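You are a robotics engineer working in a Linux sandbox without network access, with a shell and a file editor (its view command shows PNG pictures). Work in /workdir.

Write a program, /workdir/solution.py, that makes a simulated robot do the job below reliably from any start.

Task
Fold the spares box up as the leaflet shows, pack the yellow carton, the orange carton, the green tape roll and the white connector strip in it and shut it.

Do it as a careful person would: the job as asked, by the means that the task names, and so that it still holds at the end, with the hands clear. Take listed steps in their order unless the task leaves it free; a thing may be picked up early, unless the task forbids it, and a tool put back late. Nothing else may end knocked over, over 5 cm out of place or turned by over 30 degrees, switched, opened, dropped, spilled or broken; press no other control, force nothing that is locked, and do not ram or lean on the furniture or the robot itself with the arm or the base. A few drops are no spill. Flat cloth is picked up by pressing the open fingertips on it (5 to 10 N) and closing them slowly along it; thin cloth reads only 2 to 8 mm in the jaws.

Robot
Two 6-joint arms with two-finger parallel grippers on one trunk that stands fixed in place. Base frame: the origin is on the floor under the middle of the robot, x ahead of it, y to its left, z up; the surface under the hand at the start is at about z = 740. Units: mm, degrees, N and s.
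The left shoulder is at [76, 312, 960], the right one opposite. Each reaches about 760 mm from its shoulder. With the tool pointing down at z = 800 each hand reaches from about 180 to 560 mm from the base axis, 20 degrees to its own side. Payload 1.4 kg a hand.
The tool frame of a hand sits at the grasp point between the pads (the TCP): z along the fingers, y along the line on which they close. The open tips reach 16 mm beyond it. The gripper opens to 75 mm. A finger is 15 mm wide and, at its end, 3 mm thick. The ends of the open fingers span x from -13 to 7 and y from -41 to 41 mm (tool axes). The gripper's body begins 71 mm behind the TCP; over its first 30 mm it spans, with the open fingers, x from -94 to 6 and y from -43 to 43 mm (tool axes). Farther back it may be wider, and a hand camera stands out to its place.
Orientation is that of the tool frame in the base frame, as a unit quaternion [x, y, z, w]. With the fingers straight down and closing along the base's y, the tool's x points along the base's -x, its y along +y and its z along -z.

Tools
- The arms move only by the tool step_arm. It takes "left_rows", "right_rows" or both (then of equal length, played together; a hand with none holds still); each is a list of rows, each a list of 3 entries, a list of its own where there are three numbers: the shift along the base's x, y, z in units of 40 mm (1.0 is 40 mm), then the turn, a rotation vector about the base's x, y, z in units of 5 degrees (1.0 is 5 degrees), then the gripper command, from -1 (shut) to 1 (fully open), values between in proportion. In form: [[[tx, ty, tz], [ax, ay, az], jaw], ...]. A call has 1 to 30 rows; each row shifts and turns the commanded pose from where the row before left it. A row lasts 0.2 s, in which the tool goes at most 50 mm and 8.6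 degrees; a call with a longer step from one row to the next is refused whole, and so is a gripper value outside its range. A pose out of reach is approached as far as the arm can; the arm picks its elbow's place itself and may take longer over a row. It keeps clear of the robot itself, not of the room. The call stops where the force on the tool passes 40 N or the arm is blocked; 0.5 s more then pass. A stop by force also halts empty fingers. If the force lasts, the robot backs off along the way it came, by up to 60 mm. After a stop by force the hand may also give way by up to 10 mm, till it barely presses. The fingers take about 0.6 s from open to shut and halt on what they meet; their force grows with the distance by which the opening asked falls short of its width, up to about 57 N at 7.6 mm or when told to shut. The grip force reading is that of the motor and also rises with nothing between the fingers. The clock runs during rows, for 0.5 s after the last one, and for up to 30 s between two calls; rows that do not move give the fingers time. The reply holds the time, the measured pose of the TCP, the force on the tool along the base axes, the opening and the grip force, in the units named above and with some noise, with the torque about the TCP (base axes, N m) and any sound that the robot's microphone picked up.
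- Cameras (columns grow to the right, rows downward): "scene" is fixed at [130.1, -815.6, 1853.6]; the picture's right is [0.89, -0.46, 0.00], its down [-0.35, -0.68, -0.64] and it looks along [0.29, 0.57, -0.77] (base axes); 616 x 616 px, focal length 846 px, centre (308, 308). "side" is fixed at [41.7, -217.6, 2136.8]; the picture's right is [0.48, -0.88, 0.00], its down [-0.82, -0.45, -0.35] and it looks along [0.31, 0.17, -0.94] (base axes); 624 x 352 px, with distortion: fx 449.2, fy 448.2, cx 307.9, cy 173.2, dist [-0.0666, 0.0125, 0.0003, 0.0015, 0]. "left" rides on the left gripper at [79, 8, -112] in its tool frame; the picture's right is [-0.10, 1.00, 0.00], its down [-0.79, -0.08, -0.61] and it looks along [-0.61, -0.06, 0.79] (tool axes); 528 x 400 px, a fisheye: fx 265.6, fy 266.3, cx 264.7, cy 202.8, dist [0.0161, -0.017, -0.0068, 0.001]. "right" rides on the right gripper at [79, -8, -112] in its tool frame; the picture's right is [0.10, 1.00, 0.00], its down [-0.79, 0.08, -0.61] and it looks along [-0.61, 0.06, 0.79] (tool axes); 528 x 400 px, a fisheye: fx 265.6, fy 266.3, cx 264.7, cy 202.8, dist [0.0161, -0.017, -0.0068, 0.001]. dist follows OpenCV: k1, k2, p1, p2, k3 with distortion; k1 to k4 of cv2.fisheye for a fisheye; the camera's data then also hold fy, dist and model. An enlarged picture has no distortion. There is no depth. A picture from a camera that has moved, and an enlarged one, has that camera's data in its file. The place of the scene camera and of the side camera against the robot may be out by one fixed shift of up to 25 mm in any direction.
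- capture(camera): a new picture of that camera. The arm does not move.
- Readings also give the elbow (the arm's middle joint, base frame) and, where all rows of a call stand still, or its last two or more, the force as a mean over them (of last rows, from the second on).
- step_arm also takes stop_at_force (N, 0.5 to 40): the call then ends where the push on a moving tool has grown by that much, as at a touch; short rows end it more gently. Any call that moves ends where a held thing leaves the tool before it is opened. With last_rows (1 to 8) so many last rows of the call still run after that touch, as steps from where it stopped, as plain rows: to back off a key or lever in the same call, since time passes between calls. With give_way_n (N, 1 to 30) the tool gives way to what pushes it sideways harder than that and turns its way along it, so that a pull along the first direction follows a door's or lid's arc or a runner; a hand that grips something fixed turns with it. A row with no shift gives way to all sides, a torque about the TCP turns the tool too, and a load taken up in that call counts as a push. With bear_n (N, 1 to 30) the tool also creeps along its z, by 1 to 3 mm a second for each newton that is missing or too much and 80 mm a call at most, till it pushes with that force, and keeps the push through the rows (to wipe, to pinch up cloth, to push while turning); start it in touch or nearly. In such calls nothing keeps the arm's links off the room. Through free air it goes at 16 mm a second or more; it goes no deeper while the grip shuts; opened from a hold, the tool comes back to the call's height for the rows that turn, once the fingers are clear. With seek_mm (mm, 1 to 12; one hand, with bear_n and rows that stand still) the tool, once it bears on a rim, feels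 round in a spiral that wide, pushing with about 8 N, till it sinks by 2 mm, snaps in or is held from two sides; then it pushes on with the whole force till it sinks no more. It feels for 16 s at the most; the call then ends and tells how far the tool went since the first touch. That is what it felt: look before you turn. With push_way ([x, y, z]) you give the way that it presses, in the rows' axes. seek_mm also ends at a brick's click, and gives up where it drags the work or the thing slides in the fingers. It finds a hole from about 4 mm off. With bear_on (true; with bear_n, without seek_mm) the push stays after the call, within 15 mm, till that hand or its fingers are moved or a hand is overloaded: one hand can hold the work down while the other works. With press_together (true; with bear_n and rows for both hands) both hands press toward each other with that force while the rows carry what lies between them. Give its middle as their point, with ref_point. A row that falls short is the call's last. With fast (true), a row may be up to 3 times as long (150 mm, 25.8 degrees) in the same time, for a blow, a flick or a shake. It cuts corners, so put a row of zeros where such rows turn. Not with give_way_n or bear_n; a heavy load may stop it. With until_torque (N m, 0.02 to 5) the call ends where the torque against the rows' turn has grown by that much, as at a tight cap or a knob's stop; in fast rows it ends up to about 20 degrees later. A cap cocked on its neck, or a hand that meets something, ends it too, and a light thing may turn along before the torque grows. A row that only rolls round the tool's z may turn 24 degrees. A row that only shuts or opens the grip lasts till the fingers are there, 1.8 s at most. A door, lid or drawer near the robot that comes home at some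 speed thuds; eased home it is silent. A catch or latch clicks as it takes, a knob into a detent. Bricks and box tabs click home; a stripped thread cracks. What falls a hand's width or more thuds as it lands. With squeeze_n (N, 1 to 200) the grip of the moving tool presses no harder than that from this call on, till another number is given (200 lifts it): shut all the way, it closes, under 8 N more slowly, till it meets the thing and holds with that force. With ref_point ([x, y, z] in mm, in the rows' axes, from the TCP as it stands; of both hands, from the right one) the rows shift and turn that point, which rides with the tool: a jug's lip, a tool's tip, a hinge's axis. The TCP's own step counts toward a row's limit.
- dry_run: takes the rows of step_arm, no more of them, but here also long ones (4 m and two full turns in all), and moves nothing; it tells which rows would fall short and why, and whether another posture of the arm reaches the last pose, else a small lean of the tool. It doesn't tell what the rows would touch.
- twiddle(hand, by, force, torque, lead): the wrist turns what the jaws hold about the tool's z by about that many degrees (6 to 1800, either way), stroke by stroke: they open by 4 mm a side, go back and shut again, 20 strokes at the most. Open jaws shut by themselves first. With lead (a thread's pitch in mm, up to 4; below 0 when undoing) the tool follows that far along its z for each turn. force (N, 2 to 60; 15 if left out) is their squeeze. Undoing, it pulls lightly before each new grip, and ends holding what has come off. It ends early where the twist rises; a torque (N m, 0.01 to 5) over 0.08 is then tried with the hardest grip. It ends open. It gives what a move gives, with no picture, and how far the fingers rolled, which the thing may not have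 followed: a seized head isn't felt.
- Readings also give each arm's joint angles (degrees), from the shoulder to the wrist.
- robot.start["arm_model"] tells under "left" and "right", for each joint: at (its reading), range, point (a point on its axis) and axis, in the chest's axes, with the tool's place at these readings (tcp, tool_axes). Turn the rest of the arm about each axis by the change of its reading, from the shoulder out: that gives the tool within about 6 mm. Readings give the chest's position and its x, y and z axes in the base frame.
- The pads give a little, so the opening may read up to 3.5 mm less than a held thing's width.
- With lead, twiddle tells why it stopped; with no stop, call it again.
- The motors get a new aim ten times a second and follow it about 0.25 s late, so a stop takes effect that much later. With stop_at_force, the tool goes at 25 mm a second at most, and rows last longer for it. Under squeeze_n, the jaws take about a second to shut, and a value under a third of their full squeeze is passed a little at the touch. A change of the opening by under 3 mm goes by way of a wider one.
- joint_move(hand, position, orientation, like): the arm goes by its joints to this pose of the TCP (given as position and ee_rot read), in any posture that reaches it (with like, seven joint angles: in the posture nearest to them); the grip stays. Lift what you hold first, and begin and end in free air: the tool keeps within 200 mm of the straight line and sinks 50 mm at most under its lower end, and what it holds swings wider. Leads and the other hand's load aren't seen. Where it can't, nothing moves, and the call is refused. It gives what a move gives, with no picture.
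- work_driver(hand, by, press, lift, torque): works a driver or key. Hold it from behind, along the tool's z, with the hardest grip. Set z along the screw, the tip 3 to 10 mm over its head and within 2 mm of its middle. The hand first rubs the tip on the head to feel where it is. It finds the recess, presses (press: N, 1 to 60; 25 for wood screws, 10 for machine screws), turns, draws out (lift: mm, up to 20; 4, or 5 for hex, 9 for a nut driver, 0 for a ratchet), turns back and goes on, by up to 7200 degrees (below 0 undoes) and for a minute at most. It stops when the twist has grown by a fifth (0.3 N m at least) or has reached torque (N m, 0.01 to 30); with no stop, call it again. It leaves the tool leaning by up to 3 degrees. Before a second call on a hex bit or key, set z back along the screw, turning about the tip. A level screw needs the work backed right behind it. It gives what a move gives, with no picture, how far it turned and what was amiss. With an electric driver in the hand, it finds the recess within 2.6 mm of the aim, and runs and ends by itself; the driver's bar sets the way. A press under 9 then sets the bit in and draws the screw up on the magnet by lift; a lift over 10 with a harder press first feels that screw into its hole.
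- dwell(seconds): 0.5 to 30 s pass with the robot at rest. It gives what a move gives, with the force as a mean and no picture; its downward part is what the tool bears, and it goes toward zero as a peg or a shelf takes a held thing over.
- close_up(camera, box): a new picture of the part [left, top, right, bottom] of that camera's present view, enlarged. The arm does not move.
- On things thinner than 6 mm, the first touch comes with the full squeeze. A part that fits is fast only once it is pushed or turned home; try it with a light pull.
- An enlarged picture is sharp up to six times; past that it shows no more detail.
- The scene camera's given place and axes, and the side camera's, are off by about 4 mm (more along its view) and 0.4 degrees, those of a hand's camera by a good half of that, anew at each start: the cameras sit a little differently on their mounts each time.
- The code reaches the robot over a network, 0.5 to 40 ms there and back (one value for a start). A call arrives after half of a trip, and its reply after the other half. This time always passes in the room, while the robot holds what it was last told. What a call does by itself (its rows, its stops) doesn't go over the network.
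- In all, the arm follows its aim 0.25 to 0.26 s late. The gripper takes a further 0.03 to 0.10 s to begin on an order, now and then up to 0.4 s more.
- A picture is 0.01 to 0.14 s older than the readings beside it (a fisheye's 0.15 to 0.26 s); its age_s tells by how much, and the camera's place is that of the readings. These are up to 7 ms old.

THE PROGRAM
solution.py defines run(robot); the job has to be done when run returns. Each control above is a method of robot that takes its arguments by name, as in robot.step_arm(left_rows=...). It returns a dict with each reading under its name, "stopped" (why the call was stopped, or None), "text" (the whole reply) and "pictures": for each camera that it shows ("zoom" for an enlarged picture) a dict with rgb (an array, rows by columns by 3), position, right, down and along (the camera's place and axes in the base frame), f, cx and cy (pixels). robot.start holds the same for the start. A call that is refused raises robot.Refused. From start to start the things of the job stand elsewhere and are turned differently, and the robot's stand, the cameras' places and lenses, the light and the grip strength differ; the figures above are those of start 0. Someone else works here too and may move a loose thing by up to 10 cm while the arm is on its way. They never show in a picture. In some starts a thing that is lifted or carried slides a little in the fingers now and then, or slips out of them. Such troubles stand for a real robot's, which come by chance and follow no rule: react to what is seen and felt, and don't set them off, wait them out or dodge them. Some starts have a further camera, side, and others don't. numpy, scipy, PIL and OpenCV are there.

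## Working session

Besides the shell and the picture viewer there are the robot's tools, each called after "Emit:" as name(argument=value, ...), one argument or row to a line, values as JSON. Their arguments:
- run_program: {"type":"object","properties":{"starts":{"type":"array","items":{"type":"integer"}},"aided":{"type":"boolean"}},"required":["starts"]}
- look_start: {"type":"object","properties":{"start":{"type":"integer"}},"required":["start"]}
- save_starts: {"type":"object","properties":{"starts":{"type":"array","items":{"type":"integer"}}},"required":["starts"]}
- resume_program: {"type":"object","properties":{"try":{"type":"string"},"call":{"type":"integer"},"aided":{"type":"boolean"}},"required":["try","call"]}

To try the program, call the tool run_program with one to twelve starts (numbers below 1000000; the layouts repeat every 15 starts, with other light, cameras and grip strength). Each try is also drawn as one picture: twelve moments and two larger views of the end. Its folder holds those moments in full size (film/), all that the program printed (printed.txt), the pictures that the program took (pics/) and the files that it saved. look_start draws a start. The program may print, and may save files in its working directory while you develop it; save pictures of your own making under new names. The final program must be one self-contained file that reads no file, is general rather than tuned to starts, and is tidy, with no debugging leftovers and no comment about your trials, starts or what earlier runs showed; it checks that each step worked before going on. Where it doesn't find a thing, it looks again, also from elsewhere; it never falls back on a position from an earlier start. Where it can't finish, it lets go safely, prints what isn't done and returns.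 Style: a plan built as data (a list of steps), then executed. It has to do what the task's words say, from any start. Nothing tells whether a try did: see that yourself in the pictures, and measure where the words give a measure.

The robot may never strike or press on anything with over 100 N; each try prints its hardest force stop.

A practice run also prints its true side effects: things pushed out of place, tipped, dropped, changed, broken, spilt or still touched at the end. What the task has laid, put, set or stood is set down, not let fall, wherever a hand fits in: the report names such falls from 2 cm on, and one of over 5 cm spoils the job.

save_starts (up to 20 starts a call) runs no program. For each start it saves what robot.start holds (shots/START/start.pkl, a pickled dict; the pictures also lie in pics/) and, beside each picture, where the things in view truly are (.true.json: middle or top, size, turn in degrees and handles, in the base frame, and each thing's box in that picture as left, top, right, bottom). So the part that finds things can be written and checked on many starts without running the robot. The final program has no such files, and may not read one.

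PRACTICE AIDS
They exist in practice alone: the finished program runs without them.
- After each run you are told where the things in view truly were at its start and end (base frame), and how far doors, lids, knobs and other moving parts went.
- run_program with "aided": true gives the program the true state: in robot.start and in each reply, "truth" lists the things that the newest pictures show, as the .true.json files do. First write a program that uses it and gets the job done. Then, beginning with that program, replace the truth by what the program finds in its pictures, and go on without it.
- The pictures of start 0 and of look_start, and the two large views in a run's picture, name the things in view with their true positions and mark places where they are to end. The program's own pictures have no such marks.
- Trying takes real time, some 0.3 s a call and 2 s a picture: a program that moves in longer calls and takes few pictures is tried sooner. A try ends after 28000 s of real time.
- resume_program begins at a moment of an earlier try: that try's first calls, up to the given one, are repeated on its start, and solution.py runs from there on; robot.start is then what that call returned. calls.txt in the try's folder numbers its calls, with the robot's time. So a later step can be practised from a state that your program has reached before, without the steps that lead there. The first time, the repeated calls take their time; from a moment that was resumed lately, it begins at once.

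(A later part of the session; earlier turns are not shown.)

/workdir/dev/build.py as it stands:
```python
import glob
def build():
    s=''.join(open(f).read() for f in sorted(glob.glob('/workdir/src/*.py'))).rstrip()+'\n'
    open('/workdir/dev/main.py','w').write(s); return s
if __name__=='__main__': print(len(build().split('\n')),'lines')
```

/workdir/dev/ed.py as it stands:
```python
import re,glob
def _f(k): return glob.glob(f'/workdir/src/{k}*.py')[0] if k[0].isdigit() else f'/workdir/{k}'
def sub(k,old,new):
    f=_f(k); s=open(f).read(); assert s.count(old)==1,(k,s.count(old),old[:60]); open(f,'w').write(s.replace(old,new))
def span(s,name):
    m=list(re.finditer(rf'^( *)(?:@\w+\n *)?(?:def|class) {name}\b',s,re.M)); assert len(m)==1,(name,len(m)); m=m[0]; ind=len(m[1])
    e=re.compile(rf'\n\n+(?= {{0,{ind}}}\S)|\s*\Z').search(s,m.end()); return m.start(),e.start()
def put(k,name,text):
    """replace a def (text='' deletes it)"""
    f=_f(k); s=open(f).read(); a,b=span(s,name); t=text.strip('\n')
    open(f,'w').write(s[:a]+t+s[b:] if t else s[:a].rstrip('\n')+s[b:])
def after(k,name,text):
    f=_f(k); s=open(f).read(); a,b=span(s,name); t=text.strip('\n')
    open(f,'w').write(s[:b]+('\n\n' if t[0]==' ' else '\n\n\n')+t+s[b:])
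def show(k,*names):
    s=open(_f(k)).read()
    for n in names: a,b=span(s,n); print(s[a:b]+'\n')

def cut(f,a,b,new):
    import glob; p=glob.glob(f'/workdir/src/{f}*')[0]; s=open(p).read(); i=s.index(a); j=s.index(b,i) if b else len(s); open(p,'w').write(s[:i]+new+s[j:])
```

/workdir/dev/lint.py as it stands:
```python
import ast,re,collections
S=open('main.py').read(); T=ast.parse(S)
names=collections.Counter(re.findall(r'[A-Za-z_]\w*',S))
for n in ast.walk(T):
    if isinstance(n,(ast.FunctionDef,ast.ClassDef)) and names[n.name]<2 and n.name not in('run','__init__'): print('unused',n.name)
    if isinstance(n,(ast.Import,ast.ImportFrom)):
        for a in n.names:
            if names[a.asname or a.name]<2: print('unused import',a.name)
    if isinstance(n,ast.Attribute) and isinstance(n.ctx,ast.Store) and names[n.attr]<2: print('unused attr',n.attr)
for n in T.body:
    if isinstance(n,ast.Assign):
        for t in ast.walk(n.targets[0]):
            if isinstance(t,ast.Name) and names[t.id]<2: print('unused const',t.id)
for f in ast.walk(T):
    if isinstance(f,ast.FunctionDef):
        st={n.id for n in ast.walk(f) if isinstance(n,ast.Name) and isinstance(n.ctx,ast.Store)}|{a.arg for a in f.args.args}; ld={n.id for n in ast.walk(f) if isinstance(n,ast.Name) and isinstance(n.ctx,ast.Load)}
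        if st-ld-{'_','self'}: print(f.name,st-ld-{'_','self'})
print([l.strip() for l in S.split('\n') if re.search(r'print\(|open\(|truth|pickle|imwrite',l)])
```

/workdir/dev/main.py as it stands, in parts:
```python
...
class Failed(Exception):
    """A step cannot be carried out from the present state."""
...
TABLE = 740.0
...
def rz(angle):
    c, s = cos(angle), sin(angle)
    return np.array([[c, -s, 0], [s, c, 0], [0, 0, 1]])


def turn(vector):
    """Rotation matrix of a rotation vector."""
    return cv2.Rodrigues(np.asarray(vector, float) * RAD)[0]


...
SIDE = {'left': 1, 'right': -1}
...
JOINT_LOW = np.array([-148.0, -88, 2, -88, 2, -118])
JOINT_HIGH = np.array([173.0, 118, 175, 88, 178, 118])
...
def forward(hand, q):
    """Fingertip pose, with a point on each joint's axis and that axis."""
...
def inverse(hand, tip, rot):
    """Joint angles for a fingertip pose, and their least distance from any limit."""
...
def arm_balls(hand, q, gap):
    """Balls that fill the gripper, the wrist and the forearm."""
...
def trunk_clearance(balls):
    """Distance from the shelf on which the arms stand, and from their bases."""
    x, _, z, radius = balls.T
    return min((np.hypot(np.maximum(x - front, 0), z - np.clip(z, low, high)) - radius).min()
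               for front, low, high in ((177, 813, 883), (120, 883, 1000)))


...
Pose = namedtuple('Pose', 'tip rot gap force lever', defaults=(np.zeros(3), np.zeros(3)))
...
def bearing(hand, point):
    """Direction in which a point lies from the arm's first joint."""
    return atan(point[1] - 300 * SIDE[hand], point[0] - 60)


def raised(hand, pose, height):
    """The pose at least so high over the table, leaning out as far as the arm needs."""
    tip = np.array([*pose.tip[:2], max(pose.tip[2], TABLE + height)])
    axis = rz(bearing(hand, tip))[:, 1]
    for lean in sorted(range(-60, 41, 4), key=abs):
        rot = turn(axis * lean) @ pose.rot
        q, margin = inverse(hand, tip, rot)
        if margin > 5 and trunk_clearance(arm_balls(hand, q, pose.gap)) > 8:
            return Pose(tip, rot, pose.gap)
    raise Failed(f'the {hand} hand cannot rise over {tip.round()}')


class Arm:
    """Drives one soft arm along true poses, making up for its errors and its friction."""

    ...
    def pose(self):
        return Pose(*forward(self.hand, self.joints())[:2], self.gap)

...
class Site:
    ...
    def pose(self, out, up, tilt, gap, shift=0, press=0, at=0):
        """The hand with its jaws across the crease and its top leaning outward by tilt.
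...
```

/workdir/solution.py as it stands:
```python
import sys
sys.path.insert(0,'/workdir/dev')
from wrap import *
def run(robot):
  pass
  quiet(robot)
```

```bash
cd /workdir/dev && export OMP_NUM_THREADS=1 OPENBLAS_NUM_THREADS=1 && python3 - <<'EOF'
from ed import *
put('50','raised','''
def raised(hand, pose, height):
    """The pose at least so high over the table, leaning out and rolled back as far as the arm needs."""
    tip = np.array([*pose.tip[:2], max(pose.tip[2], TABLE + height)])
    axis = rz(bearing(hand, tip))[:, 1]
    roll = inverse(hand, tip, pose.rot)[0][5]
    excess = SIDE[hand] * (roll - np.clip(roll, JOINT_LOW[5] + 6, JOINT_HIGH[5] - 6))
    for lean in sorted(range(-60, 41, 4), key=abs):
        rot = turn(axis * lean) @ pose.rot @ rz(excess)
        q, margin = inverse(hand, tip, rot)
        if margin > 5 and trunk_clearance(arm_balls(hand, q, pose.gap)) > 8:
            return Pose(tip, rot, pose.gap)
    raise Failed(f'the {hand} hand cannot rise over {tip.round()}')
''')
EOF
python3 build.py; python3 - <<'EOF'
from wrap import *
for h in SIDE:
  for r in (116,-116,50):
    ch=forward(h,np.array([21.8,36.5,103,14,102,r])); p=raised(h,Pose(ch.tip,ch.rot,10),100); print(h,inverse(h,p.tip,p.rot))
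EOF
grep -n "raised(" ../src/*.py | cut -c1-150; cat ../src/75_pack.py
```

```text
2272 lines
left (array([ 21.6,  32.2,  99.2,  22. , 101.9, 111.8]), np.float64(6.153489123256435))
left (array([  22. ,   33.9,  100.4,   19.2,  102.1, -111.8]), np.float64(6.153489123256435))
left (array([ 21.8,  30. ,  98.1,  25.4, 102. ,  50. ]), np.float64(62.59990121695492))
right (array([ 21.6,  32.2,  99.2,  22. , 101.9, 111.8]), np.float64(6.153489123256435))
right (array([  22. ,   33.9,  100.4,   19.2,  102.1, -111.8]), np.float64(6.153489123256435))
right (array([ 21.8,  30. ,  98.1,  25.4, 102. ,  50. ]), np.float64(62.59990121695492))
../src/50_motion.py:42:def raised(hand, pose, height):
../src/50_motion.py:215:        ends = [raised(self.hand, end, height) for end in (self.goal, pose)]
../src/50_motion.py:220:                stops = [raised(self.hand, stop, height) for stop in (ends[0], *detour, ends[1])]
../src/50_motion.py:222:                path = [raised(self.hand, Pose(*forward(self.hand, q)[:2], pose.gap), height)
../src/50_motion.py:244:            pose = raised(self.hand, pose, height)
../src/60_cell.py:129:                pose = raised(hand, Pose(point + shift, rot, JAW_OPEN), self.safe_height() + above)
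../src/60_cell.py:271:            return self.table.clearance(pose_balls(hand, raised(hand, pose, self.safe_height() + 10))) > 0


# ---------------------------------------------------------------- carrying the spares

# The hand's turn against the spare, its lean about the line of the jaws, and how far short of the
# spare's middle it grips.
Grip = namedtuple('Grip', 'hand name turn lean short')
SQUEEZE = {'squeeze_n': 25}


def grip_width(grip):
    return SPARES[grip.name].size[grip.turn % 180 != 90]


def grip_pose(grip, place, play, above=0):
    """The hand round a spare at the place, with so much play between them."""
    rot = rz(place[2] + grip.turn)
    tip = np.array([*place[:2], TABLE + 3.5 + 8 * sin(grip.lean) + above]) - grip.short * rot[:, 0]
    return Pose(tip, rot @ ry(-grip.lean) @ DOWN, np.clip(grip_width(grip) + play, 0, JAW_OPEN))


def sighting_pose(grip, place):
    """A pose near the grip from which the camera sees the whole spare."""
    pose = grip_pose(grip, place, JAW_OPEN)
    return pose._replace(tip=pose.tip - pose.rot @ (25, 0, 60))


def grip_margin(cell, grip, poses, frames, need):
    """Least margin of the gripping arm in the poses, or None if it comes too near anything."""
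    sweep = cell.sweep(grip.hand, poses, frames, [grip.name], need)
    others = {name: place for name, place in cell.spares().items() if name != grip.name}
    if sweep and cell.room_round(sweep[1], others) > 1 and cell.clear_of_other(grip.hand, sweep[1]):
        return sweep[0]
    return None


def open_grips(cell, name, need):
    """The grips that a hand can take on a loose spare with that margin, each after its merit."""
    place, frames, round_ = cell.loose[name], cell.belief.frames(), SPARES[name].round
    for hand, angle, lean, short in itertools.product(SIDE, range(0, 360, 30 if round_ else 90),
                                                      (0, 12, 24, 34, 41, 46), (0, 16)):
        grip = Grip(hand, name, angle, lean, short)
        if cell.letdowns[grip] < 3 and (not short or lean > 40 and angle % 180 == 0 and not round_):
            entry = sighting_pose(grip, place)
            margin = grip_margin(cell, grip, [grip_pose(grip, place, 20), entry], frames, need)
            if margin and cell.can_leave(hand, entry):
                hidden, _ = cast_rays(frames, entry.tip + entry.rot @ EYE, spare_rim(name, place) + 5 * UP, -1)
                ease = np.interp(margin, (1, 6, 15), (-20, 6, 15)) - 80 * hidden.mean()
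                yield ease - (lean + grip_width(grip) + short) / 4 - 8 * cell.letdowns[grip], grip


def leeway(belief, name, place):
    """How far a spare at that place in the box is from the back wall and from where wings and flap go in."""
    u, v, _ = spare_rim(name, place).T
    left, right = (75 - SIZE[wing] * sin(max(belief.angle(wing) - 90, 0)) for wing in WINGS)
    return np.min([u + left, right - u, v + 63, 82 - v])


def places_in_box(cell, name):
    """Free places for a spare, each after its merit. The spares have most room if they lie like a pinwheel."""
    others = [spare_balls(other, place) for other, place in cell.packed.items() if other != name]
    edges = (-66, -58, -45, 0, 45, 58, 66)
    for *corner, angle in itertools.product(edges, edges, range(0, 360, 30)):
        u, v = corner - np.sign(corner) * spare_rim(name, (0, 0, angle)).max(0)[:2]
        place = np.array([u, v + 10, angle])
        free = leeway(cell.belief, name, place)
        room = min([14] + [clearance(spare_balls(name, place), balls) for balls in others])
        if min(free, room) > 4:
            lengthwise = SPARES[name].round or abs(cos(angle) if u * v > 0 else sin(angle))
            yield (abs(u) + abs(v)) / 2 + 15 * lengthwise + 2 * room + 3 * min(free, 14), place


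def places_on_table(cell, name, worth, gain):
    """Free places on the table that are worth so much more than the spare's, each after its merit."""
    others = {other: place for other, place in cell.loose.items() if other != name}
    least = worth(*cell.loose[name]) + gain
    for x, y in itertools.product(range(280, 631, 35), range(-210, 421, 35)):
        ball = np.array([[x, y, TABLE + 5, 35]])
        room = min(cell.room_round(ball, others), panel_clearance(cell.belief.frames(), ball).min(),
                   cell.table.margin(ball) - 20, 45)
        for angle in range(0, 360, 30) if room > 15 else ():
            if worth(x, y, angle) > least:
                yield room / 2 + worth(x, y, angle) / 3, np.array([x, y, angle])


def places_between_hands(cell, name):
    """Places nearer to the farther hand, best with the spare pointing at the hand beside the box."""
    def handiness(x, y, angle):
        pointing = SPARES[name].round or abs(cos(angle - bearing(cell.nearer_hand(), (x, y))))
        return 70 * pointing - math.hypot(x - 60, abs(y) + 300)

    return places_on_table(cell, name, handiness, 25)


def remoteness(x, y, _angle):
    """How far a place is from where the two hands work best together."""
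    return math.hypot(x - 380, max(y - 50, 0))


def places_aside(cell, name):
    return places_on_table(cell, name, remoteness, 40)


def best_carry(cell, names, places_for, need=1):
    """The best grip and goal for one of these loose spares, or None."""
    into_box = places_for is places_in_box
    box, frames, options = cell.belief.place * into_box, cell.belief.frames(), []
    for name in names:
        goals = list(places_for(cell, name))
        options += [(merit + worth, grip, goal) for merit, grip in open_grips(cell, name, need)
                    for worth, goal in goals if grip.lean < 40 or places_for is places_between_hands]
    for _, grip, goal in sorted(options, key=lambda option: -option[0]):
        poses = (placed(grip_pose(grip, goal, 14, above - TABLE), box) for above in (CARD, 70))
        if grip_margin(cell, grip, poses, frames, need + 5):
            return grip, goal, into_box
    return None


def next_carry(cell, need=1):
    """A carry into the box, or else one that brings a spare nearer to the other hand."""
    return (best_carry(cell, cell.loose, places_in_box, need)
            or best_carry(cell, cell.loose, places_between_hands, need))


def holds(arm, grip):
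    """Whether the jaws are as wide as the spare, which may also lie on its side."""
    return any(abs(arm.gap - width) < 6 for width in SPARES[grip.name].size if width <= grip_width(grip))


def pick_up(cell, grip):
    """Take a spare. False if it lies elsewhere by now or does not come into the grip."""
    arm, place = cell.arms[grip.hand], cell.loose[grip.name]
    cell.arms[OTHER[grip.hand]].park()
    arm.travel(sighting_pose(grip, place))
    view, entry = cell.picture(grip.hand), arm.goal
    cell.belief.aim(view)
    cell.note_spares([view])
    if not cell.note_spare(grip.name, [view], 1):
        cell.forget_spare(grip.name)
        return False
    shift = cell.loose[grip.name] - place
    shift[2] = 0 if SPARES[grip.name].round else wrap(2 * shift[2]) / 2
    place = place + shift
    if length(shift) > 20 or inverse(grip.hand, *grip_pose(grip, place, 0)[:2])[1] < -1:
        return False
    arm.work(drawn_back(grip_pose(grip, place, 20), 26))
    arm.settle()
    arm.work(grip_pose(grip, place, 20), speed=40)
    arm.work(*[grip_pose(grip, place, -JAW_OPEN)] * 5, **SQUEEZE)
    cell.handled.add(grip.name)
    cell.forget_spare(grip.name)
    taken = holds(arm, grip)
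    pose = arm.goal if taken else grip_pose(grip, place, 20)
    arm.move(pose, drawn_back(pose, 40), entry._replace(gap=pose.gap), speed=60)
    return taken and holds(arm, grip)


def pose_at(cell, grip, goal, into_box, play, above):
    return placed(grip_pose(grip, goal, play, above + CARD * into_box - TABLE), cell.belief.place * into_box)


def lower_hand(cell, grip, goal, into_box, play):
    """Bring the hand down to a place in the box or on the table."""
    arm, at = cell.arms[grip.hand], functools.partial(pose_at, cell, grip, goal, into_box, play)
    arm.travel(at(67))
    if into_box:
        cell.belief.expect_place(cell.belief.place, 8)
        if not cell.belief.update(cell.picture(grip.hand)):
            raise Failed('the box is not under the hand')
    arm.work(at(26), speed=60)
    arm.settle()
    arm.work(at(-2), speed=30)


def release(cell, grip, goal, into_box):
    cell.arms[grip.hand].work(*(pose_at(cell, grip, goal, into_box, 14, above) for above in (-1, -1, -1, 67)), speed=60)


def set_down(cell, grip, goal, into_box):
    """Carry the held spare to its goal. False if it is lost on the way."""
    lower_hand(cell, grip, goal, into_box, -JAW_OPEN)
    arrived = holds(cell.arms[grip.hand], grip)
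    release(cell, grip, goal, into_box)
    return arrived


def set_right(cell, grip, goal):
    """Grip a packed spare again where it was let go, and move it by as much as it lies off its goal."""
    better = goal + np.clip(goal - cell.packed[grip.name], -20, 20) * (1, 1, 0)
    lower_hand(cell, grip, goal, True, 14)
    cell.forget_spare(grip.name)
    cell.arms[grip.hand].work(*(pose_at(cell, grip, place, True, -JAW_OPEN, above) for place, above in
                                [(goal, 0)] * 6 + [(goal, 6), (better, 6), (better, -2)]), speed=30, **SQUEEZE)
    release(cell, grip, better, True)
    find_missing(cell, views_round(cell, grip.hand, cell.belief.place))


def views_round(cell, hand, place):
    """Pictures of a place from three sides."""
    point = np.array([*place[:2], TABLE])
    for roll in (0, 80, -80):
        rot = rz(bearing(hand, point) + roll) @ DOWN
        if cell.arms[hand].visit(Pose(point - 45 * rot[:, 0], rot, JAW_OPEN), cell.safe_height()):
            yield cell.picture(hand)


def find_missing(cell, views):
    """Take pictures for as long as a spare is not accounted for."""
    while cell.missing() and (view := next(views, None)):
        cell.belief.update(view)
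        cell.note_spares([view])


def search_table(cell):
    find_missing(cell, (view for hand in SIDE for view in cell.overview(hand)))
    cell.account_for_spares()


def carry(cell, grip, goal, into_box):
    """Try to take a spare to its goal, and see where it lies after that."""
    place, arrived = cell.loose[grip.name], False
    cell.letdowns[grip] += 1
    if pick_up(cell, grip):
        try:
            arrived = set_down(cell, grip, goal, into_box)
        except Failed:
            if holds(cell.arms[grip.hand], grip):
                set_down(cell, grip, place, False)
                raise
        cell.letdowns[grip] -= arrived
        place = cell.belief.place if into_box else goal
    find_missing(cell, views_round(cell, grip.hand, place))
    if arrived and grip.name in cell.packed and leeway(cell.belief, grip.name, cell.packed[grip.name]) < 0:
        set_right(cell, grip, goal)
    if arrived and grip.name in cell.missing():
        (cell.packed if into_box else cell.loose)[grip.name] = goal
    search_table(cell)


def drags(cell, hand, name):
    """Poses in which shut fingers hook over a spare before and after drawing it toward their arm."""
    place, frames = cell.loose[name], cell.belief.frames()
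    others = {other: spot for other, spot in cell.loose.items() if other != name}
    axes, top = rz(bearing(hand, place)), np.array([*place[:2], TABLE + SPARES[name].size[2]])
    far = ((spare_rim(name, place) - top) @ axes[:, 0]).max()
    for distance, aside in itertools.product((100, 70, 40), (0, 15, -15, 35, -35)):
        step = -distance * (axes @ rz(aside))[:, 0]
        swept = np.vstack([spare_balls(name, place + step * part) for part in (0.3, 0.65, 1)])
        if min(cell.room_round(swept, others), panel_clearance(frames, swept).min() - 15) > 0:
            for beyond, lean, roll, yaw in itertools.product(range(20, 0, -2), (20, 45, 52, 58, 63, 67, 70),
                                                             (90, -90), (0, 0.05, 0.1, 0.14)):
                tip = top + axes @ (far + beyond, 0, -min(beyond * cos(lean) / sin(lean), 10))
                first = Pose(tip, axes @ ry(-lean) @ rx(yaw * roll) @ rz(roll) @ DOWN, 0)
                yield first, first._replace(tip=tip + step)


def draw_nearer(cell, name):
    """Slide a spare that no hand can grip with a fingertip. False if that does not move it."""
    place, frames = cell.loose[name], cell.belief.frames()
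    grip = Grip('left' if place[1] > 0 else 'right', name, 0, 0, 0)
    ends = next((ends for ends in drags(cell, grip.hand, name)
                 if grip_margin(cell, grip, [*ends, *(lifted(end, 60) for end in ends)], frames, 1)), None)
    if not ends or cell.letdowns[name] >= 2 or any(open_grips(cell, name, 1)):
        return False

    def at(part, above, press=0):
        return lifted(between(*ends, part), above)._replace(force=-press * UP)

    arm = cell.arms[grip.hand]
    cell.letdowns[name] += 1
    cell.arms[OTHER[grip.hand]].park()
    arm.travel(at(0.5, 60))
    arm.work(at(0, 45), at(0, 20), speed=50)
    arm.settle()
    cell.forget_spare(name)
    for poses in ([at(0, -2)], [at(0, -2, 2)] * 3, [at(1, -2, 2)], [at(1, 0), at(1, 60)]):
        arm.work(*poses, speed=30)
    find_missing(cell, views_round(cell, grip.hand, ends[1].tip))
    search_table(cell)
    moved = length((cell.spares()[name] - place)[:2]) > 3
    cell.letdowns[name] -= moved
    return moved


def put_aside(cell):
    """Make room for the box by moving the spare that is most in the way."""
    cell.park()
    for name in sorted(cell.loose, key=lambda name: remoteness(*cell.loose[name])):
        if move := best_carry(cell, [name], places_aside):
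            return carry(cell, *move)
    raise Failed('there is no place for the box from which the step can be done')
```

```bash
cd /workdir/dev && python3 build.py && python3 lint.py && cp main.py /workdir/solution.py && cp main.py /tmp/final_v2.py && cp -r ../src /tmp/src_bak17 && sed -n 1,40p /workdir/solution.py; awk 'length>120' /workdir/solution.py | wc -l
```

```text
2272 lines
remoteness {'_angle'}
['"""Move to the best of many random guesses, so that the fit starts near the truth."""', "print(f'Stopped because {reason}. Not done:', '; '.join(left.task for left in PLAN[number:]))", "print('The box is folded, packed and shut.')"]
"""Fold the spares box, pack the four spares in it and shut it.

Lengths are in mm, angles in degrees, forces in N, all in the robot's base frame
unless a docstring says otherwise.
"""
import contextlib
import copy
import functools
import itertools
import math
import re
from collections import Counter, namedtuple

import cv2
import numpy as np
from scipy import ndimage, optimize
from scipy.spatial.distance import cdist


class Failed(Exception):
    """A step cannot be carried out from the present state."""


# ---------------------------------------------------------------- geometry

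TABLE = 740.0
UP = np.array([0.0, 0.0, 1.0])
DOWN = np.diag([-1.0, 1.0, -1.0])
RAD = math.pi / 180


def sin(angle):
    return math.sin(angle * RAD)


def cos(angle):
    return math.cos(angle * RAD)


def atan(y, x):
0
```

Emit:
run_program(
  starts=[1012,1013,1014,1015,1016,1017,1018,1019,1021,1022,1023,1024],
)

```text
start 1012: the program ran to its end; ended at 2005 s after 842 calls; force stops 0; side effects: none; picture: runs/150_start1012/film.png
truly, at the start (base frame, mm): spares box middle [487.0, -249.0, 741.0], turned -20.0 degrees; yellow carton middle [537.0, 178.0, 749.0], turned 167.0 degrees; spares box inside top [488.0, -248.0, 743.0], turned -20.0 degrees; orange carton middle [496.0, 292.0, 749.0], turned -88.0 degrees; green tape roll middle [340.0, 126.0, 749.0], turned 28.0 degrees; white connector strip middle [610.0, 119.0, 748.0], turned 164.0 degrees; spares box left back ear middle [420.0, -112.0, 741.0], turned to 0.0 degrees (shut 90.0, open 0.0); spares box left side middle [384.0, -211.0, 741.0], turned to 0.0 degrees (shut 90.0, open 0.0); spares box left lid wing middle [466.0, -18.0, 741.0], turned to 0.0 degrees (shut 90.0, open 0.0); spares box left front ear middle [346.0, -312.0, 741.0], turned to -0.0 degrees (shut 90.0, open 0.0); spares box back wall middle [524.0, -150.0, 741.0], turned to -0.0 degrees (shut 90.0, open 0.0); spares box lid middle [559.0, -56.0, 741.0], turned to 0.0 degrees (shut 90.0, open 0.0); new burr middle [450.0, 355.0, 755.0], turned -90.0 degrees; spares box front wall middle [451.0, -349.0, 741.0], turned to -0.0 degrees (shut 90.0, open 0.0); spares box wall top middle [441.0, -374.0, 741.0], turned to -0.0 degrees (shut 90.0, open 0.0); spares box lid flap middle [593.0, 34.0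, 741.0], turned to 0.0 degrees (shut 90.0, open 0.0)
truly, at the end (base frame, mm): spares box middle [408.0, -136.0, 741.0], turned 3.0 degrees; yellow carton middle [451.0, -165.0, 752.0], turned 93.0 degrees; spares box inside top [408.0, -134.0, 743.0], turned 3.0 degrees; orange carton middle [426.0, -95.0, 752.0], turned -176.0 degrees; green tape roll middle [368.0, -92.0, 752.0], turned 34.0 degrees; white connector strip middle [367.0, -176.0, 751.0], turned 4.0 degrees; rusty burr middle [405.0, 425.0, 755.0], turned -90.0 degrees; brass thumb nut middle [405.0, 515.0, 747.0], turned -90.0 degrees; spares box left front ear middle [355.0, -217.0, 766.0], turned to 89.6 degrees (shut 90.0, open 0.0); new burr middle [450.0, 355.0, 755.0], turned -90.0 degrees; ring burr middle [405.0, 590.0, 752.0], turned -90.0 degrees; spares box wall top middle [412.0, -215.0, 789.0], turned to 93.4 degrees (shut 90.0, open 0.0); spares box front wall middle [412.0, -218.0, 766.0], turned to 89.4 degrees (shut 90.0, open 0.0); spares box inner wall middle [412.0, -211.0, 765.0], turned to 85.7 degrees (shut 90.0, open 0.0); spares box lid flap middle [412.0, -206.0, 763.0], turned to 84.8 degrees (shut 90.0, open 0.0); coffee grinder middle [545.0, 515.0, 808.0], turned -90.0 degrees
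truly, parts that move: spares box left back ear turns from 90 (shut) to 0 (open) degrees: 0 at the start, -2.1 to 150.8 on the way, 89.4 at the end; spares box left side turns from 90 (shut) to 0 (open) degrees: 0 at the start, 0 to 135.9 on the way, 89.7 at the end; spares box left lid wing turns from 90 (shut) to 0 (open) degrees: 0 at the start, 0 to 152.7 on the way, 90.1 at the end; spares box left front ear turns from 90 (shut) to 0 (open) degrees: -0 at the start, -2 to 139.8 on the way, 89.6 at the end; spares box back wall turns from 90 (shut) to 0 (open) degrees: -0 at the start, -5 to 90.8 on the way, 87.5 at the end; spares box lid turns from 90 (shut) to 0 (open) degrees: 0 at the start, -0.5 to 94.9 on the way, 94.9 at the end; spares box front wall turns from 90 (shut) to 0 (open) degrees: -0 at the start, -0.2 to 90.6 on the way, 89.4 at the end; spares box wall top turns from 90 (shut) to 0 (open) degrees: -0 at the start, -2.6 to 96.5 on the way, 93.4 at the end
The box is folded, packed and shut.

start 1013: the program ran to its end; ended at 2067 s after 896 calls; force stops 0; side effects: none; picture: runs/150_start1013/film.png
truly, at the start (base frame, mm): spares box middle [449.0, -314.0, 741.0], turned -15.0 degrees; yellow carton middle [283.0, 121.0, 749.0], turned -126.0 degrees; spares box inside top [449.0, -312.0, 743.0], turned -15.0 degrees; orange carton middle [642.0, 174.0, 749.0], turned -139.0 degrees; green tape roll middle [619.0, 99.0, 749.0], turned -11.0 degrees; white connector strip middle [515.0, 103.0, 748.0], turned 79.0 degrees; coffee grinder middle [445.0, 465.0, 808.0], turned -90.0 degrees; ring burr middle [305.0, 540.0, 752.0], turned -90.0 degrees; brass thumb nut middle [305.0, 465.0, 747.0], turned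 -90.0 degrees; rusty burr middle [305.0, 375.0, 755.0], turned -90.0 degrees; hopper lid middle [420.0, 625.0, 754.0], turned -90.0 degrees; spares box left back ear middle [369.0, -184.0, 741.0], turned to 0.0 degrees (shut 90.0, open 0.0); new burr middle [350.0, 305.0, 755.0], turned -90.0 degrees; spares box left side middle [341.0, -286.0, 741.0], turned to 0.0 degrees (shut 90.0, open 0.0); spares box left lid wing middle [405.0, -86.0, 741.0], turned to 0.0 degrees (shut 90.0, open 0.0); bean hopper middle [545.0, 615.0, 775.0], turned -90.0 degrees
truly, at the end (base frame, mm): spares box middle [359.0, -182.0, 741.0], turned -8.0 degrees; yellow carton middle [323.0, -211.0, 752.0], turned 171.0 degrees; spares box inside top [359.0, -180.0, 743.0], turned -8.0 degrees; orange carton middle [401.0, -210.0, 752.0], turned 82.0 degrees; green tape roll middle [401.0, -140.0, 752.0], turned 79.0 degrees; white connector strip middle [316.0, -134.0, 751.0], turned -98.0 degrees; rusty burr middle [305.0, 375.0, 755.0], turned -90.0 degrees; brass thumb nut middle [305.0, 465.0, 747.0], turned -90.0 degrees; ring burr middle [305.0, 540.0, 752.0], turned -90.0 degrees; coffee grinder middle [445.0, 465.0, 808.0], turned -90.0 degrees; spares box wall top middle [347.0, -260.0, 789.0], turned to 92.6 degrees (shut 90.0, open 0.0); new burr middle [350.0, 305.0, 755.0], turned -90.0 degrees; spares box left front ear middle [291.0, -251.0, 766.0], turned to 89.6 degrees (shut 90.0, open 0.0); spares box front wall middle [347.0, -263.0, 766.0], turned to 89.4 degrees (shut 90.0, open 0.0); spares box inner wall middle [348.0, -256.0, 766.0], turned to 86.5 degrees (shut 90.0, open 0.0); spares box lid flap middle [349.0, -252.0, 764.0], turned to 84.8 degrees (shut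 90.0, open 0.0)
truly, parts that move: spares box left back ear turns from 90 (shut) to 0 (open) degrees: 0 at the start, -6.9 to 154.2 on the way, 89.4 at the end; spares box left side turns from 90 (shut) to 0 (open) degrees: 0 at the start, -0.1 to 139.4 on the way, 89.7 at the end; spares box left lid wing turns from 90 (shut) to 0 (open) degrees: 0 at the start, -0.4 to 152.4 on the way, 88.4 at the end; spares box back wall turns from 90 (shut) to 0 (open) degrees: -0 at the start, -1.2 to 90.7 on the way, 87.5 at the end; spares box left front ear turns from 90 (shut) to 0 (open) degrees: -0 at the start, -6.7 to 139.2 on the way, 89.6 at the end; spares box inner wall turns from 90 (shut) to 0 (open) degrees: 0 at the start, -0.1 to 111 on the way, 86.5 at the end; spares box wall top turns from 90 (shut) to 0 (open) degrees: -0 at the start, -2.7 to 97.3 on the way, 92.6 at the end; spares box front wall turns from 90 (shut) to 0 (open) degrees: -0 at the start, -0.2 to 91.1 on the way, 89.4 at the end
The box is folded, packed and shut.

start 1014: the program ran to its end; ended at 1692 s after 709 calls; force stops 0; side effects: none; picture: runs/150_start1014/film.png
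truly, at the start (base frame, mm): spares box middle [418.0, -276.0, 741.0], turned -22.0 degrees; yellow carton middle [521.0, 165.0, 749.0], turned -141.0 degrees; spares box inside top [418.0, -274.0, 743.0], turned -22.0 degrees; orange carton middle [353.0, 222.0, 749.0], turned -65.0 degrees; green tape roll middle [304.0, -20.0, 749.0], turned 19.0 degrees; white connector strip middle [407.0, 74.0, 748.0], turned -154.0 degrees; spares box left side middle [315.0, -235.0, 741.0], turned to 0.0 degrees (shut 90.0, open 0.0); spares box back wall middle [457.0, -177.0, 741.0], turned to -0.0 degrees (shut 90.0, open 0.0); spares box left back ear middle [354.0, -137.0, 741.0], turned to 0.0 degrees (shut 90.0, open 0.0); spares box front wall middle [379.0, -374.0, 741.0], turned to -0.0 degrees (shut 90.0, open 0.0); spares box left lid wing middle [402.0, -44.0, 741.0], turned to 0.0 degrees (shut 90.0, open 0.0); spares box left front ear middle [276.0, -335.0, 741.0], turned to -0.0 degrees (shut 90.0, open 0.0); spares box right side middle [521.0, -316.0, 741.0], turned to 0.0 degrees (shut 90.0, open 0.0); spares box wall top middle [369.0, -400.0, 741.0], turned to -0.0 degrees (shut 90.0, open 0.0); spares box right back ear middle [559.0, -219.0, 741.0], turned to 0.0 degrees (shut 90.0, open 0.0); spares box lid middle [494.0, -84.0, 741.0], turned to 0.0 degrees (shut 90.0, open 0.0)
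truly, at the end (base frame, mm): spares box middle [347.0, -191.0, 741.0], turned -13.0 degrees; yellow carton middle [382.0, -227.0, 752.0], turned 77.0 degrees; spares box inside top [348.0, -189.0, 743.0], turned -13.0 degrees; orange carton middle [313.0, -212.0, 752.0], turned 167.0 degrees; green tape roll middle [388.0, -149.0, 752.0], turned -175.0 degrees; rusty burr middle [305.0, 375.0, 755.0], turned -90.0 degrees; brass thumb nut middle [305.0, 465.0, 747.0], turned -90.0 degrees; ring burr middle [305.0, 540.0, 752.0], turned -90.0 degrees; spares box wall top middle [330.0, -267.0, 789.0], turned to 93.6 degrees (shut 90.0, open 0.0); coffee grinder middle [445.0, 465.0, 808.0], turned -90.0 degrees; new burr middle [350.0, 305.0, 755.0], turned -90.0 degrees; spares box front wall middle [329.0, -271.0, 766.0], turned to 89.4 degrees (shut 90.0, open 0.0); spares box left front ear middle [274.0, -254.0, 766.0], turned to 89.6 degrees (shut 90.0, open 0.0); spares box inner wall middle [331.0, -264.0, 765.0], turned to 85.5 degrees (shut 90.0, open 0.0); spares box lid flap middle [332.0, -259.0, 763.0], turned to 84.7 degrees (shut 90.0, open 0.0); spares box lid middle [349.0, -184.0, 786.0], turned to 94.9 degrees (shut 90.0, open 0.0)
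truly, parts that move: spares box left side turns from 90 (shut) to 0 (open) degrees: 0 at the start, 0 to 133.9 on the way, 89.7 at the end; spares box back wall turns from 90 (shut) to 0 (open) degrees: -0 at the start, -2.8 to 90.6 on the way, 87.5 at the end; spares box left back ear turns from 90 (shut) to 0 (open) degrees: 0 at the start, -1.4 to 153.8 on the way, 89.4 at the end; spares box front wall turns from 90 (shut) to 0 (open) degrees: -0 at the start, -0.3 to 90.5 on the way, 89.4 at the end; spares box left lid wing turns from 90 (shut) to 0 (open) degrees: 0 at the start, 0 to 154.7 on the way, 89.9 at the end; spares box left front ear turns from 90 (shut) to 0 (open) degrees: -0 at the start, -0 to 139 on the way, 89.6 at the end; spares box right side turns from 90 (shut) to 0 (open) degrees: 0 at the start, 0 to 140.5 on the way, 89.7 at the end; spares box wall top turns from 90 (shut) to 0 (open) degrees: -0 at the start, -3.2 to 94.5 on the way, 93.6 at the end
The box is folded, packed and shut.

start 1015: the program ran to its end; ended at 1826 s after 746 calls; force stops 1, the hardest at 40 N; side effects: none; picture: runs/150_start1015/film.png
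truly, at the start (base frame, mm): spares box middle [406.0, -265.0, 741.0], turned -2.0 degrees; yellow carton middle [363.0, 164.0, 749.0], turned -159.0 degrees; spares box inside top [406.0, -264.0, 743.0], turned -2.0 degrees; orange carton middle [494.0, 104.0, 749.0], turned -81.0 degrees; green tape roll middle [266.0, -46.0, 749.0], turned -94.0 degrees; white connector strip middle [290.0, 187.0, 748.0], turned -113.0 degrees; spares box left back ear middle [299.0, -156.0, 741.0], turned to 0.0 degrees (shut 90.0, open 0.0); spares box left side middle [295.0, -261.0, 741.0], turned to 0.0 degrees (shut 90.0, open 0.0); spares box back wall middle [409.0, -160.0, 741.0], turned to -0.0 degrees (shut 90.0, open 0.0); spares box lid flap middle [416.0, 37.0, 741.0], turned to 0.0 degrees (shut 90.0, open 0.0); spares box left lid wing middle [313.0, -52.0, 741.0], turned to 0.0 degrees (shut 90.0, open 0.0); new burr middle [350.0, 305.0, 755.0], turned -90.0 degrees; spares box lid middle [413.0, -59.0, 741.0], turned to 0.0 degrees (shut 90.0, open 0.0); spares box left front ear middle [291.0, -369.0, 741.0], turned to -0.0 degrees (shut 90.0, open 0.0); spares box front wall middle [402.0, -371.0, 741.0], turned to -0.0 degrees (shut 90.0, open 0.0); spares box right back ear middle [520.0, -164.0, 741.0], turned to 0.0 degrees (shut 90.0, open 0.0)
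truly, at the end (base frame, mm): spares box middle [364.0, -168.0, 741.0], turned 2.0 degrees; yellow carton middle [408.0, -194.0, 752.0], turned -87.0 degrees; spares box inside top [364.0, -166.0, 743.0], turned 2.0 degrees; orange carton middle [391.0, -124.0, 752.0], turned -56.0 degrees; green tape roll middle [324.0, -127.0, 752.0], turned 100.0 degrees; white connector strip middle [338.0, -208.0, 751.0], turned -177.0 degrees; rusty burr middle [305.0, 375.0, 755.0], turned -90.0 degrees; brass thumb nut middle [305.0, 465.0, 747.0], turned -90.0 degrees; ring burr middle [305.0, 540.0, 752.0], turned -90.0 degrees; coffee grinder middle [445.0, 465.0, 808.0], turned -90.0 degrees; new burr middle [350.0, 305.0, 755.0], turned -90.0 degrees; spares box left front ear middle [310.0, -249.0, 766.0], turned to 89.6 degrees (shut 90.0, open 0.0); spares box wall top middle [367.0, -247.0, 789.0], turned to 91.8 degrees (shut 90.0, open 0.0); spares box front wall middle [368.0, -250.0, 766.0], turned to 89.4 degrees (shut 90.0, open 0.0); spares box inner wall middle [367.0, -243.0, 766.0], turned to 87.3 degrees (shut 90.0, open 0.0); spares box lid flap middle [367.0, -238.0, 763.0], turned to 84.7 degrees (shut 90.0, open 0.0)
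truly, parts that move: spares box left back ear turns from 90 (shut) to 0 (open) degrees: 0 at the start, -19.4 to 153.2 on the way, 89.4 at the end; spares box left side turns from 90 (shut) to 0 (open) degrees: 0 at the start, 0 to 144.7 on the way, 89.7 at the end; spares box back wall turns from 90 (shut) to 0 (open) degrees: -0 at the start, -3.7 to 90.9 on the way, 87.5 at the end; spares box lid flap turns from 90 (shut) to 0 (open) degrees: 0 at the start, 0 to 126 on the way, 84.7 at the end; spares box left lid wing turns from 90 (shut) to 0 (open) degrees: 0 at the start, 0 to 157 on the way, 92.3 at the end; spares box lid turns from 90 (shut) to 0 (open) degrees: 0 at the start, -1.3 to 95 on the way, 94.9 at the end; spares box left front ear turns from 90 (shut) to 0 (open) degrees: -0 at the start, -19 to 140 on the way, 89.6 at the end; spares box front wall turns from 90 (shut) to 0 (open) degrees: -0 at the start, -0.2 to 90.5 on the way, 89.4 at the end
The box is folded, packed and shut.

start 1016: the program ran to its end; ended at 1725 s after 716 calls; force stops 0; side effects: none; picture: runs/150_start1016/film.png
truly, at the start (base frame, mm): spares box middle [438.0, -382.0, 741.0], turned -20.0 degrees; yellow carton middle [374.0, 71.0, 749.0], turned -5.0 degrees; spares box inside top [438.0, -381.0, 743.0], turned -20.0 degrees; orange carton middle [445.0, -9.0, 749.0], turned 34.0 degrees; green tape roll middle [524.0, 92.0, 749.0], turned -65.0 degrees; white connector strip middle [615.0, 41.0, 748.0], turned -178.0 degrees; coffee grinder middle [445.0, 415.0, 808.0], turned -90.0 degrees; ring burr middle [305.0, 490.0, 752.0], turned -90.0 degrees; brass thumb nut middle [305.0, 415.0, 747.0], turned -90.0 degrees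; hopper lid middle [420.0, 575.0, 754.0], turned -90.0 degrees; spares box left back ear middle [370.0, -246.0, 741.0], turned to 0.0 degrees (shut 90.0, open 0.0); spares box left side middle [334.0, -345.0, 741.0], turned to 0.0 degrees (shut 90.0, open 0.0); rusty burr middle [305.0, 325.0, 755.0], turned -90.0 degrees; bean hopper middle [545.0, 565.0, 775.0], turned -90.0 degrees; spares box left lid wing middle [414.0, -151.0, 741.0], turned to 0.0 degrees (shut 90.0, open 0.0); spares box back wall middle [474.0, -283.0, 741.0], turned to -0.0 degrees (shut 90.0, open 0.0)
truly, at the end (base frame, mm): spares box middle [326.0, -192.0, 741.0], turned -8.0 degrees; yellow carton middle [361.0, -147.0, 752.0], turned 173.0 degrees; spares box inside top [327.0, -190.0, 743.0], turned -8.0 degrees; orange carton middle [291.0, -222.0, 752.0], turned -7.0 degrees; green tape roll middle [299.0, -141.0, 752.0], turned -7.0 degrees; white connector strip middle [369.0, -220.0, 751.0], turned 84.0 degrees; brass thumb nut middle [305.0, 415.0, 747.0], turned -90.0 degrees; ring burr middle [305.0, 490.0, 752.0], turned -90.0 degrees; spares box wall top middle [316.0, -270.0, 790.0], turned to 85.4 degrees (shut 90.0, open 0.0); rusty burr middle [305.0, 325.0, 755.0], turned -90.0 degrees; spares box front wall middle [316.0, -273.0, 766.0], turned to 89.4 degrees (shut 90.0, open 0.0); spares box left front ear middle [259.0, -262.0, 766.0], turned to 89.6 degrees (shut 90.0, open 0.0); coffee grinder middle [445.0, 415.0, 808.0], turned -90.0 degrees; spares box inner wall middle [316.0, -266.0, 766.0], turned to 93.8 degrees (shut 90.0, open 0.0); spares box lid flap middle [317.0, -261.0, 766.0], turned to 85.6 degrees (shut 90.0, open 0.0); spares box right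 front ear middle [373.0, -277.0, 766.0], turned to 89.6 degrees (shut 90.0, open 0.0)
truly, parts that move: spares box left back ear turns from 90 (shut) to 0 (open) degrees: 0 at the start, -3.1 to 154.1 on the way, 89.4 at the end; spares box left side turns from 90 (shut) to 0 (open) degrees: 0 at the start, 0 to 136.6 on the way, 89.5 at the end; spares box left lid wing turns from 90 (shut) to 0 (open) degrees: 0 at the start, 0 to 155.1 on the way, 91.3 at the end; spares box back wall turns from 90 (shut) to 0 (open) degrees: -0 at the start, -1.7 to 90.8 on the way, 87.5 at the end; spares box left front ear turns from 90 (shut) to 0 (open) degrees: -0 at the start, -2.9 to 140.3 on the way, 89.6 at the end; spares box front wall turns from 90 (shut) to 0 (open) degrees: -0 at the start, -0.2 to 90.5 on the way, 89.4 at the end; spares box wall top turns from 90 (shut) to 0 (open) degrees: -0 at the start, -2.2 to 86.8 on the way, 85.4 at the end; spares box inner wall turns from 90 (shut) to 0 (open) degrees: 0 at the start, -0.2 to 111.3 on the way, 93.8 at the end
The box is folded, packed and shut.

start 1017: the program ran to its end; ended at 1704 s after 725 calls; force stops 0; side effects: none; picture: runs/150_start1017/film.png
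truly, at the start (base frame, mm): spares box middle [473.0, -160.0, 741.0], turned -16.0 degrees; yellow carton middle [353.0, 252.0, 749.0], turned 57.0 degrees; spares box inside top [474.0, -159.0, 743.0], turned -16.0 degrees; orange carton middle [607.0, 205.0, 749.0], turned -28.0 degrees; green tape roll middle [516.0, 237.0, 749.0], turned 76.0 degrees; white connector strip middle [432.0, 270.0, 748.0], turned 94.0 degrees; spares box left side middle [367.0, -129.0, 741.0], turned to 0.0 degrees (shut 90.0, open 0.0); spares box left back ear middle [397.0, -28.0, 741.0], turned to 0.0 degrees (shut 90.0, open 0.0); spares box left front ear middle [337.0, -232.0, 741.0], turned to -0.0 degrees (shut 90.0, open 0.0); spares box left lid wing middle [436.0, 69.0, 741.0], turned to 0.0 degrees (shut 90.0, open 0.0); spares box back wall middle [503.0, -59.0, 741.0], turned to -0.0 degrees (shut 90.0, open 0.0); new burr middle [400.0, 405.0, 755.0], turned -90.0 degrees; spares box lid middle [532.0, 38.0, 741.0], turned to 0.0 degrees (shut 90.0, open 0.0); spares box front wall middle [444.0, -262.0, 741.0], turned to -0.0 degrees (shut 90.0, open 0.0); rusty burr middle [355.0, 475.0, 755.0], turned -90.0 degrees; spares box wall top middle [436.0, -288.0, 741.0], turned to -0.0 degrees (shut 90.0, open 0.0)
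truly, at the end (base frame, mm): spares box middle [414.0, -148.0, 741.0], turned -8.0 degrees; yellow carton middle [379.0, -103.0, 752.0], turned -98.0 degrees; spares box inside top [414.0, -147.0, 743.0], turned -8.0 degrees; orange carton middle [385.0, -173.0, 752.0], turned -7.0 degrees; green tape roll middle [454.0, -123.0, 752.0], turned -77.0 degrees; white connector strip middle [415.0, -110.0, 753.0], turned 78.0 degrees; rusty burr middle [355.0, 475.0, 755.0], turned -90.0 degrees; new burr middle [400.0, 405.0, 755.0], turned -90.0 degrees; brass thumb nut middle [355.0, 565.0, 747.0], turned -90.0 degrees; ring burr middle [355.0, 640.0, 752.0], turned -90.0 degrees; spares box wall top middle [403.0, -226.0, 789.0], turned to 92.4 degrees (shut 90.0, open 0.0); coffee grinder middle [495.0, 565.0, 808.0], turned -90.0 degrees; spares box left front ear middle [346.0, -218.0, 766.0], turned to 89.6 degrees (shut 90.0, open 0.0); spares box front wall middle [403.0, -229.0, 766.0], turned to 89.4 degrees (shut 90.0, open 0.0); spares box inner wall middle [404.0, -222.0, 766.0], turned to 86.7 degrees (shut 90.0, open 0.0); spares box lid flap middle [404.0, -218.0, 764.0], turned to 84.8 degrees (shut 90.0, open 0.0)
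truly, parts that move: spares box left side turns from 90 (shut) to 0 (open) degrees: 0 at the start, 0 to 142.1 on the way, 90 at the end; spares box left back ear turns from 90 (shut) to 0 (open) degrees: 0 at the start, -12.6 to 149.6 on the way, 89.4 at the end; spares box left front ear turns from 90 (shut) to 0 (open) degrees: -0 at the start, -12.3 to 141.1 on the way, 89.6 at the end; spares box left lid wing turns from 90 (shut) to 0 (open) degrees: 0 at the start, 0 to 150.2 on the way, 88.7 at the end; spares box back wall turns from 90 (shut) to 0 (open) degrees: -0 at the start, -5 to 91 on the way, 87.5 at the end; spares box lid turns from 90 (shut) to 0 (open) degrees: 0 at the start, -0.1 to 94.9 on the way, 94.9 at the end; spares box front wall turns from 90 (shut) to 0 (open) degrees: -0 at the start, -0.5 to 90.6 on the way, 89.4 at the end; spares box wall top turns from 90 (shut) to 0 (open) degrees: -0 at the start, -2.8 to 96.2 on the way, 92.4 at the end
The box is folded, packed and shut.

start 1018: the program ran to its end; ended at 1825 s after 775 calls; force stops 2, the hardest at 40 N; side effects: none; picture: runs/150_start1018/film.png
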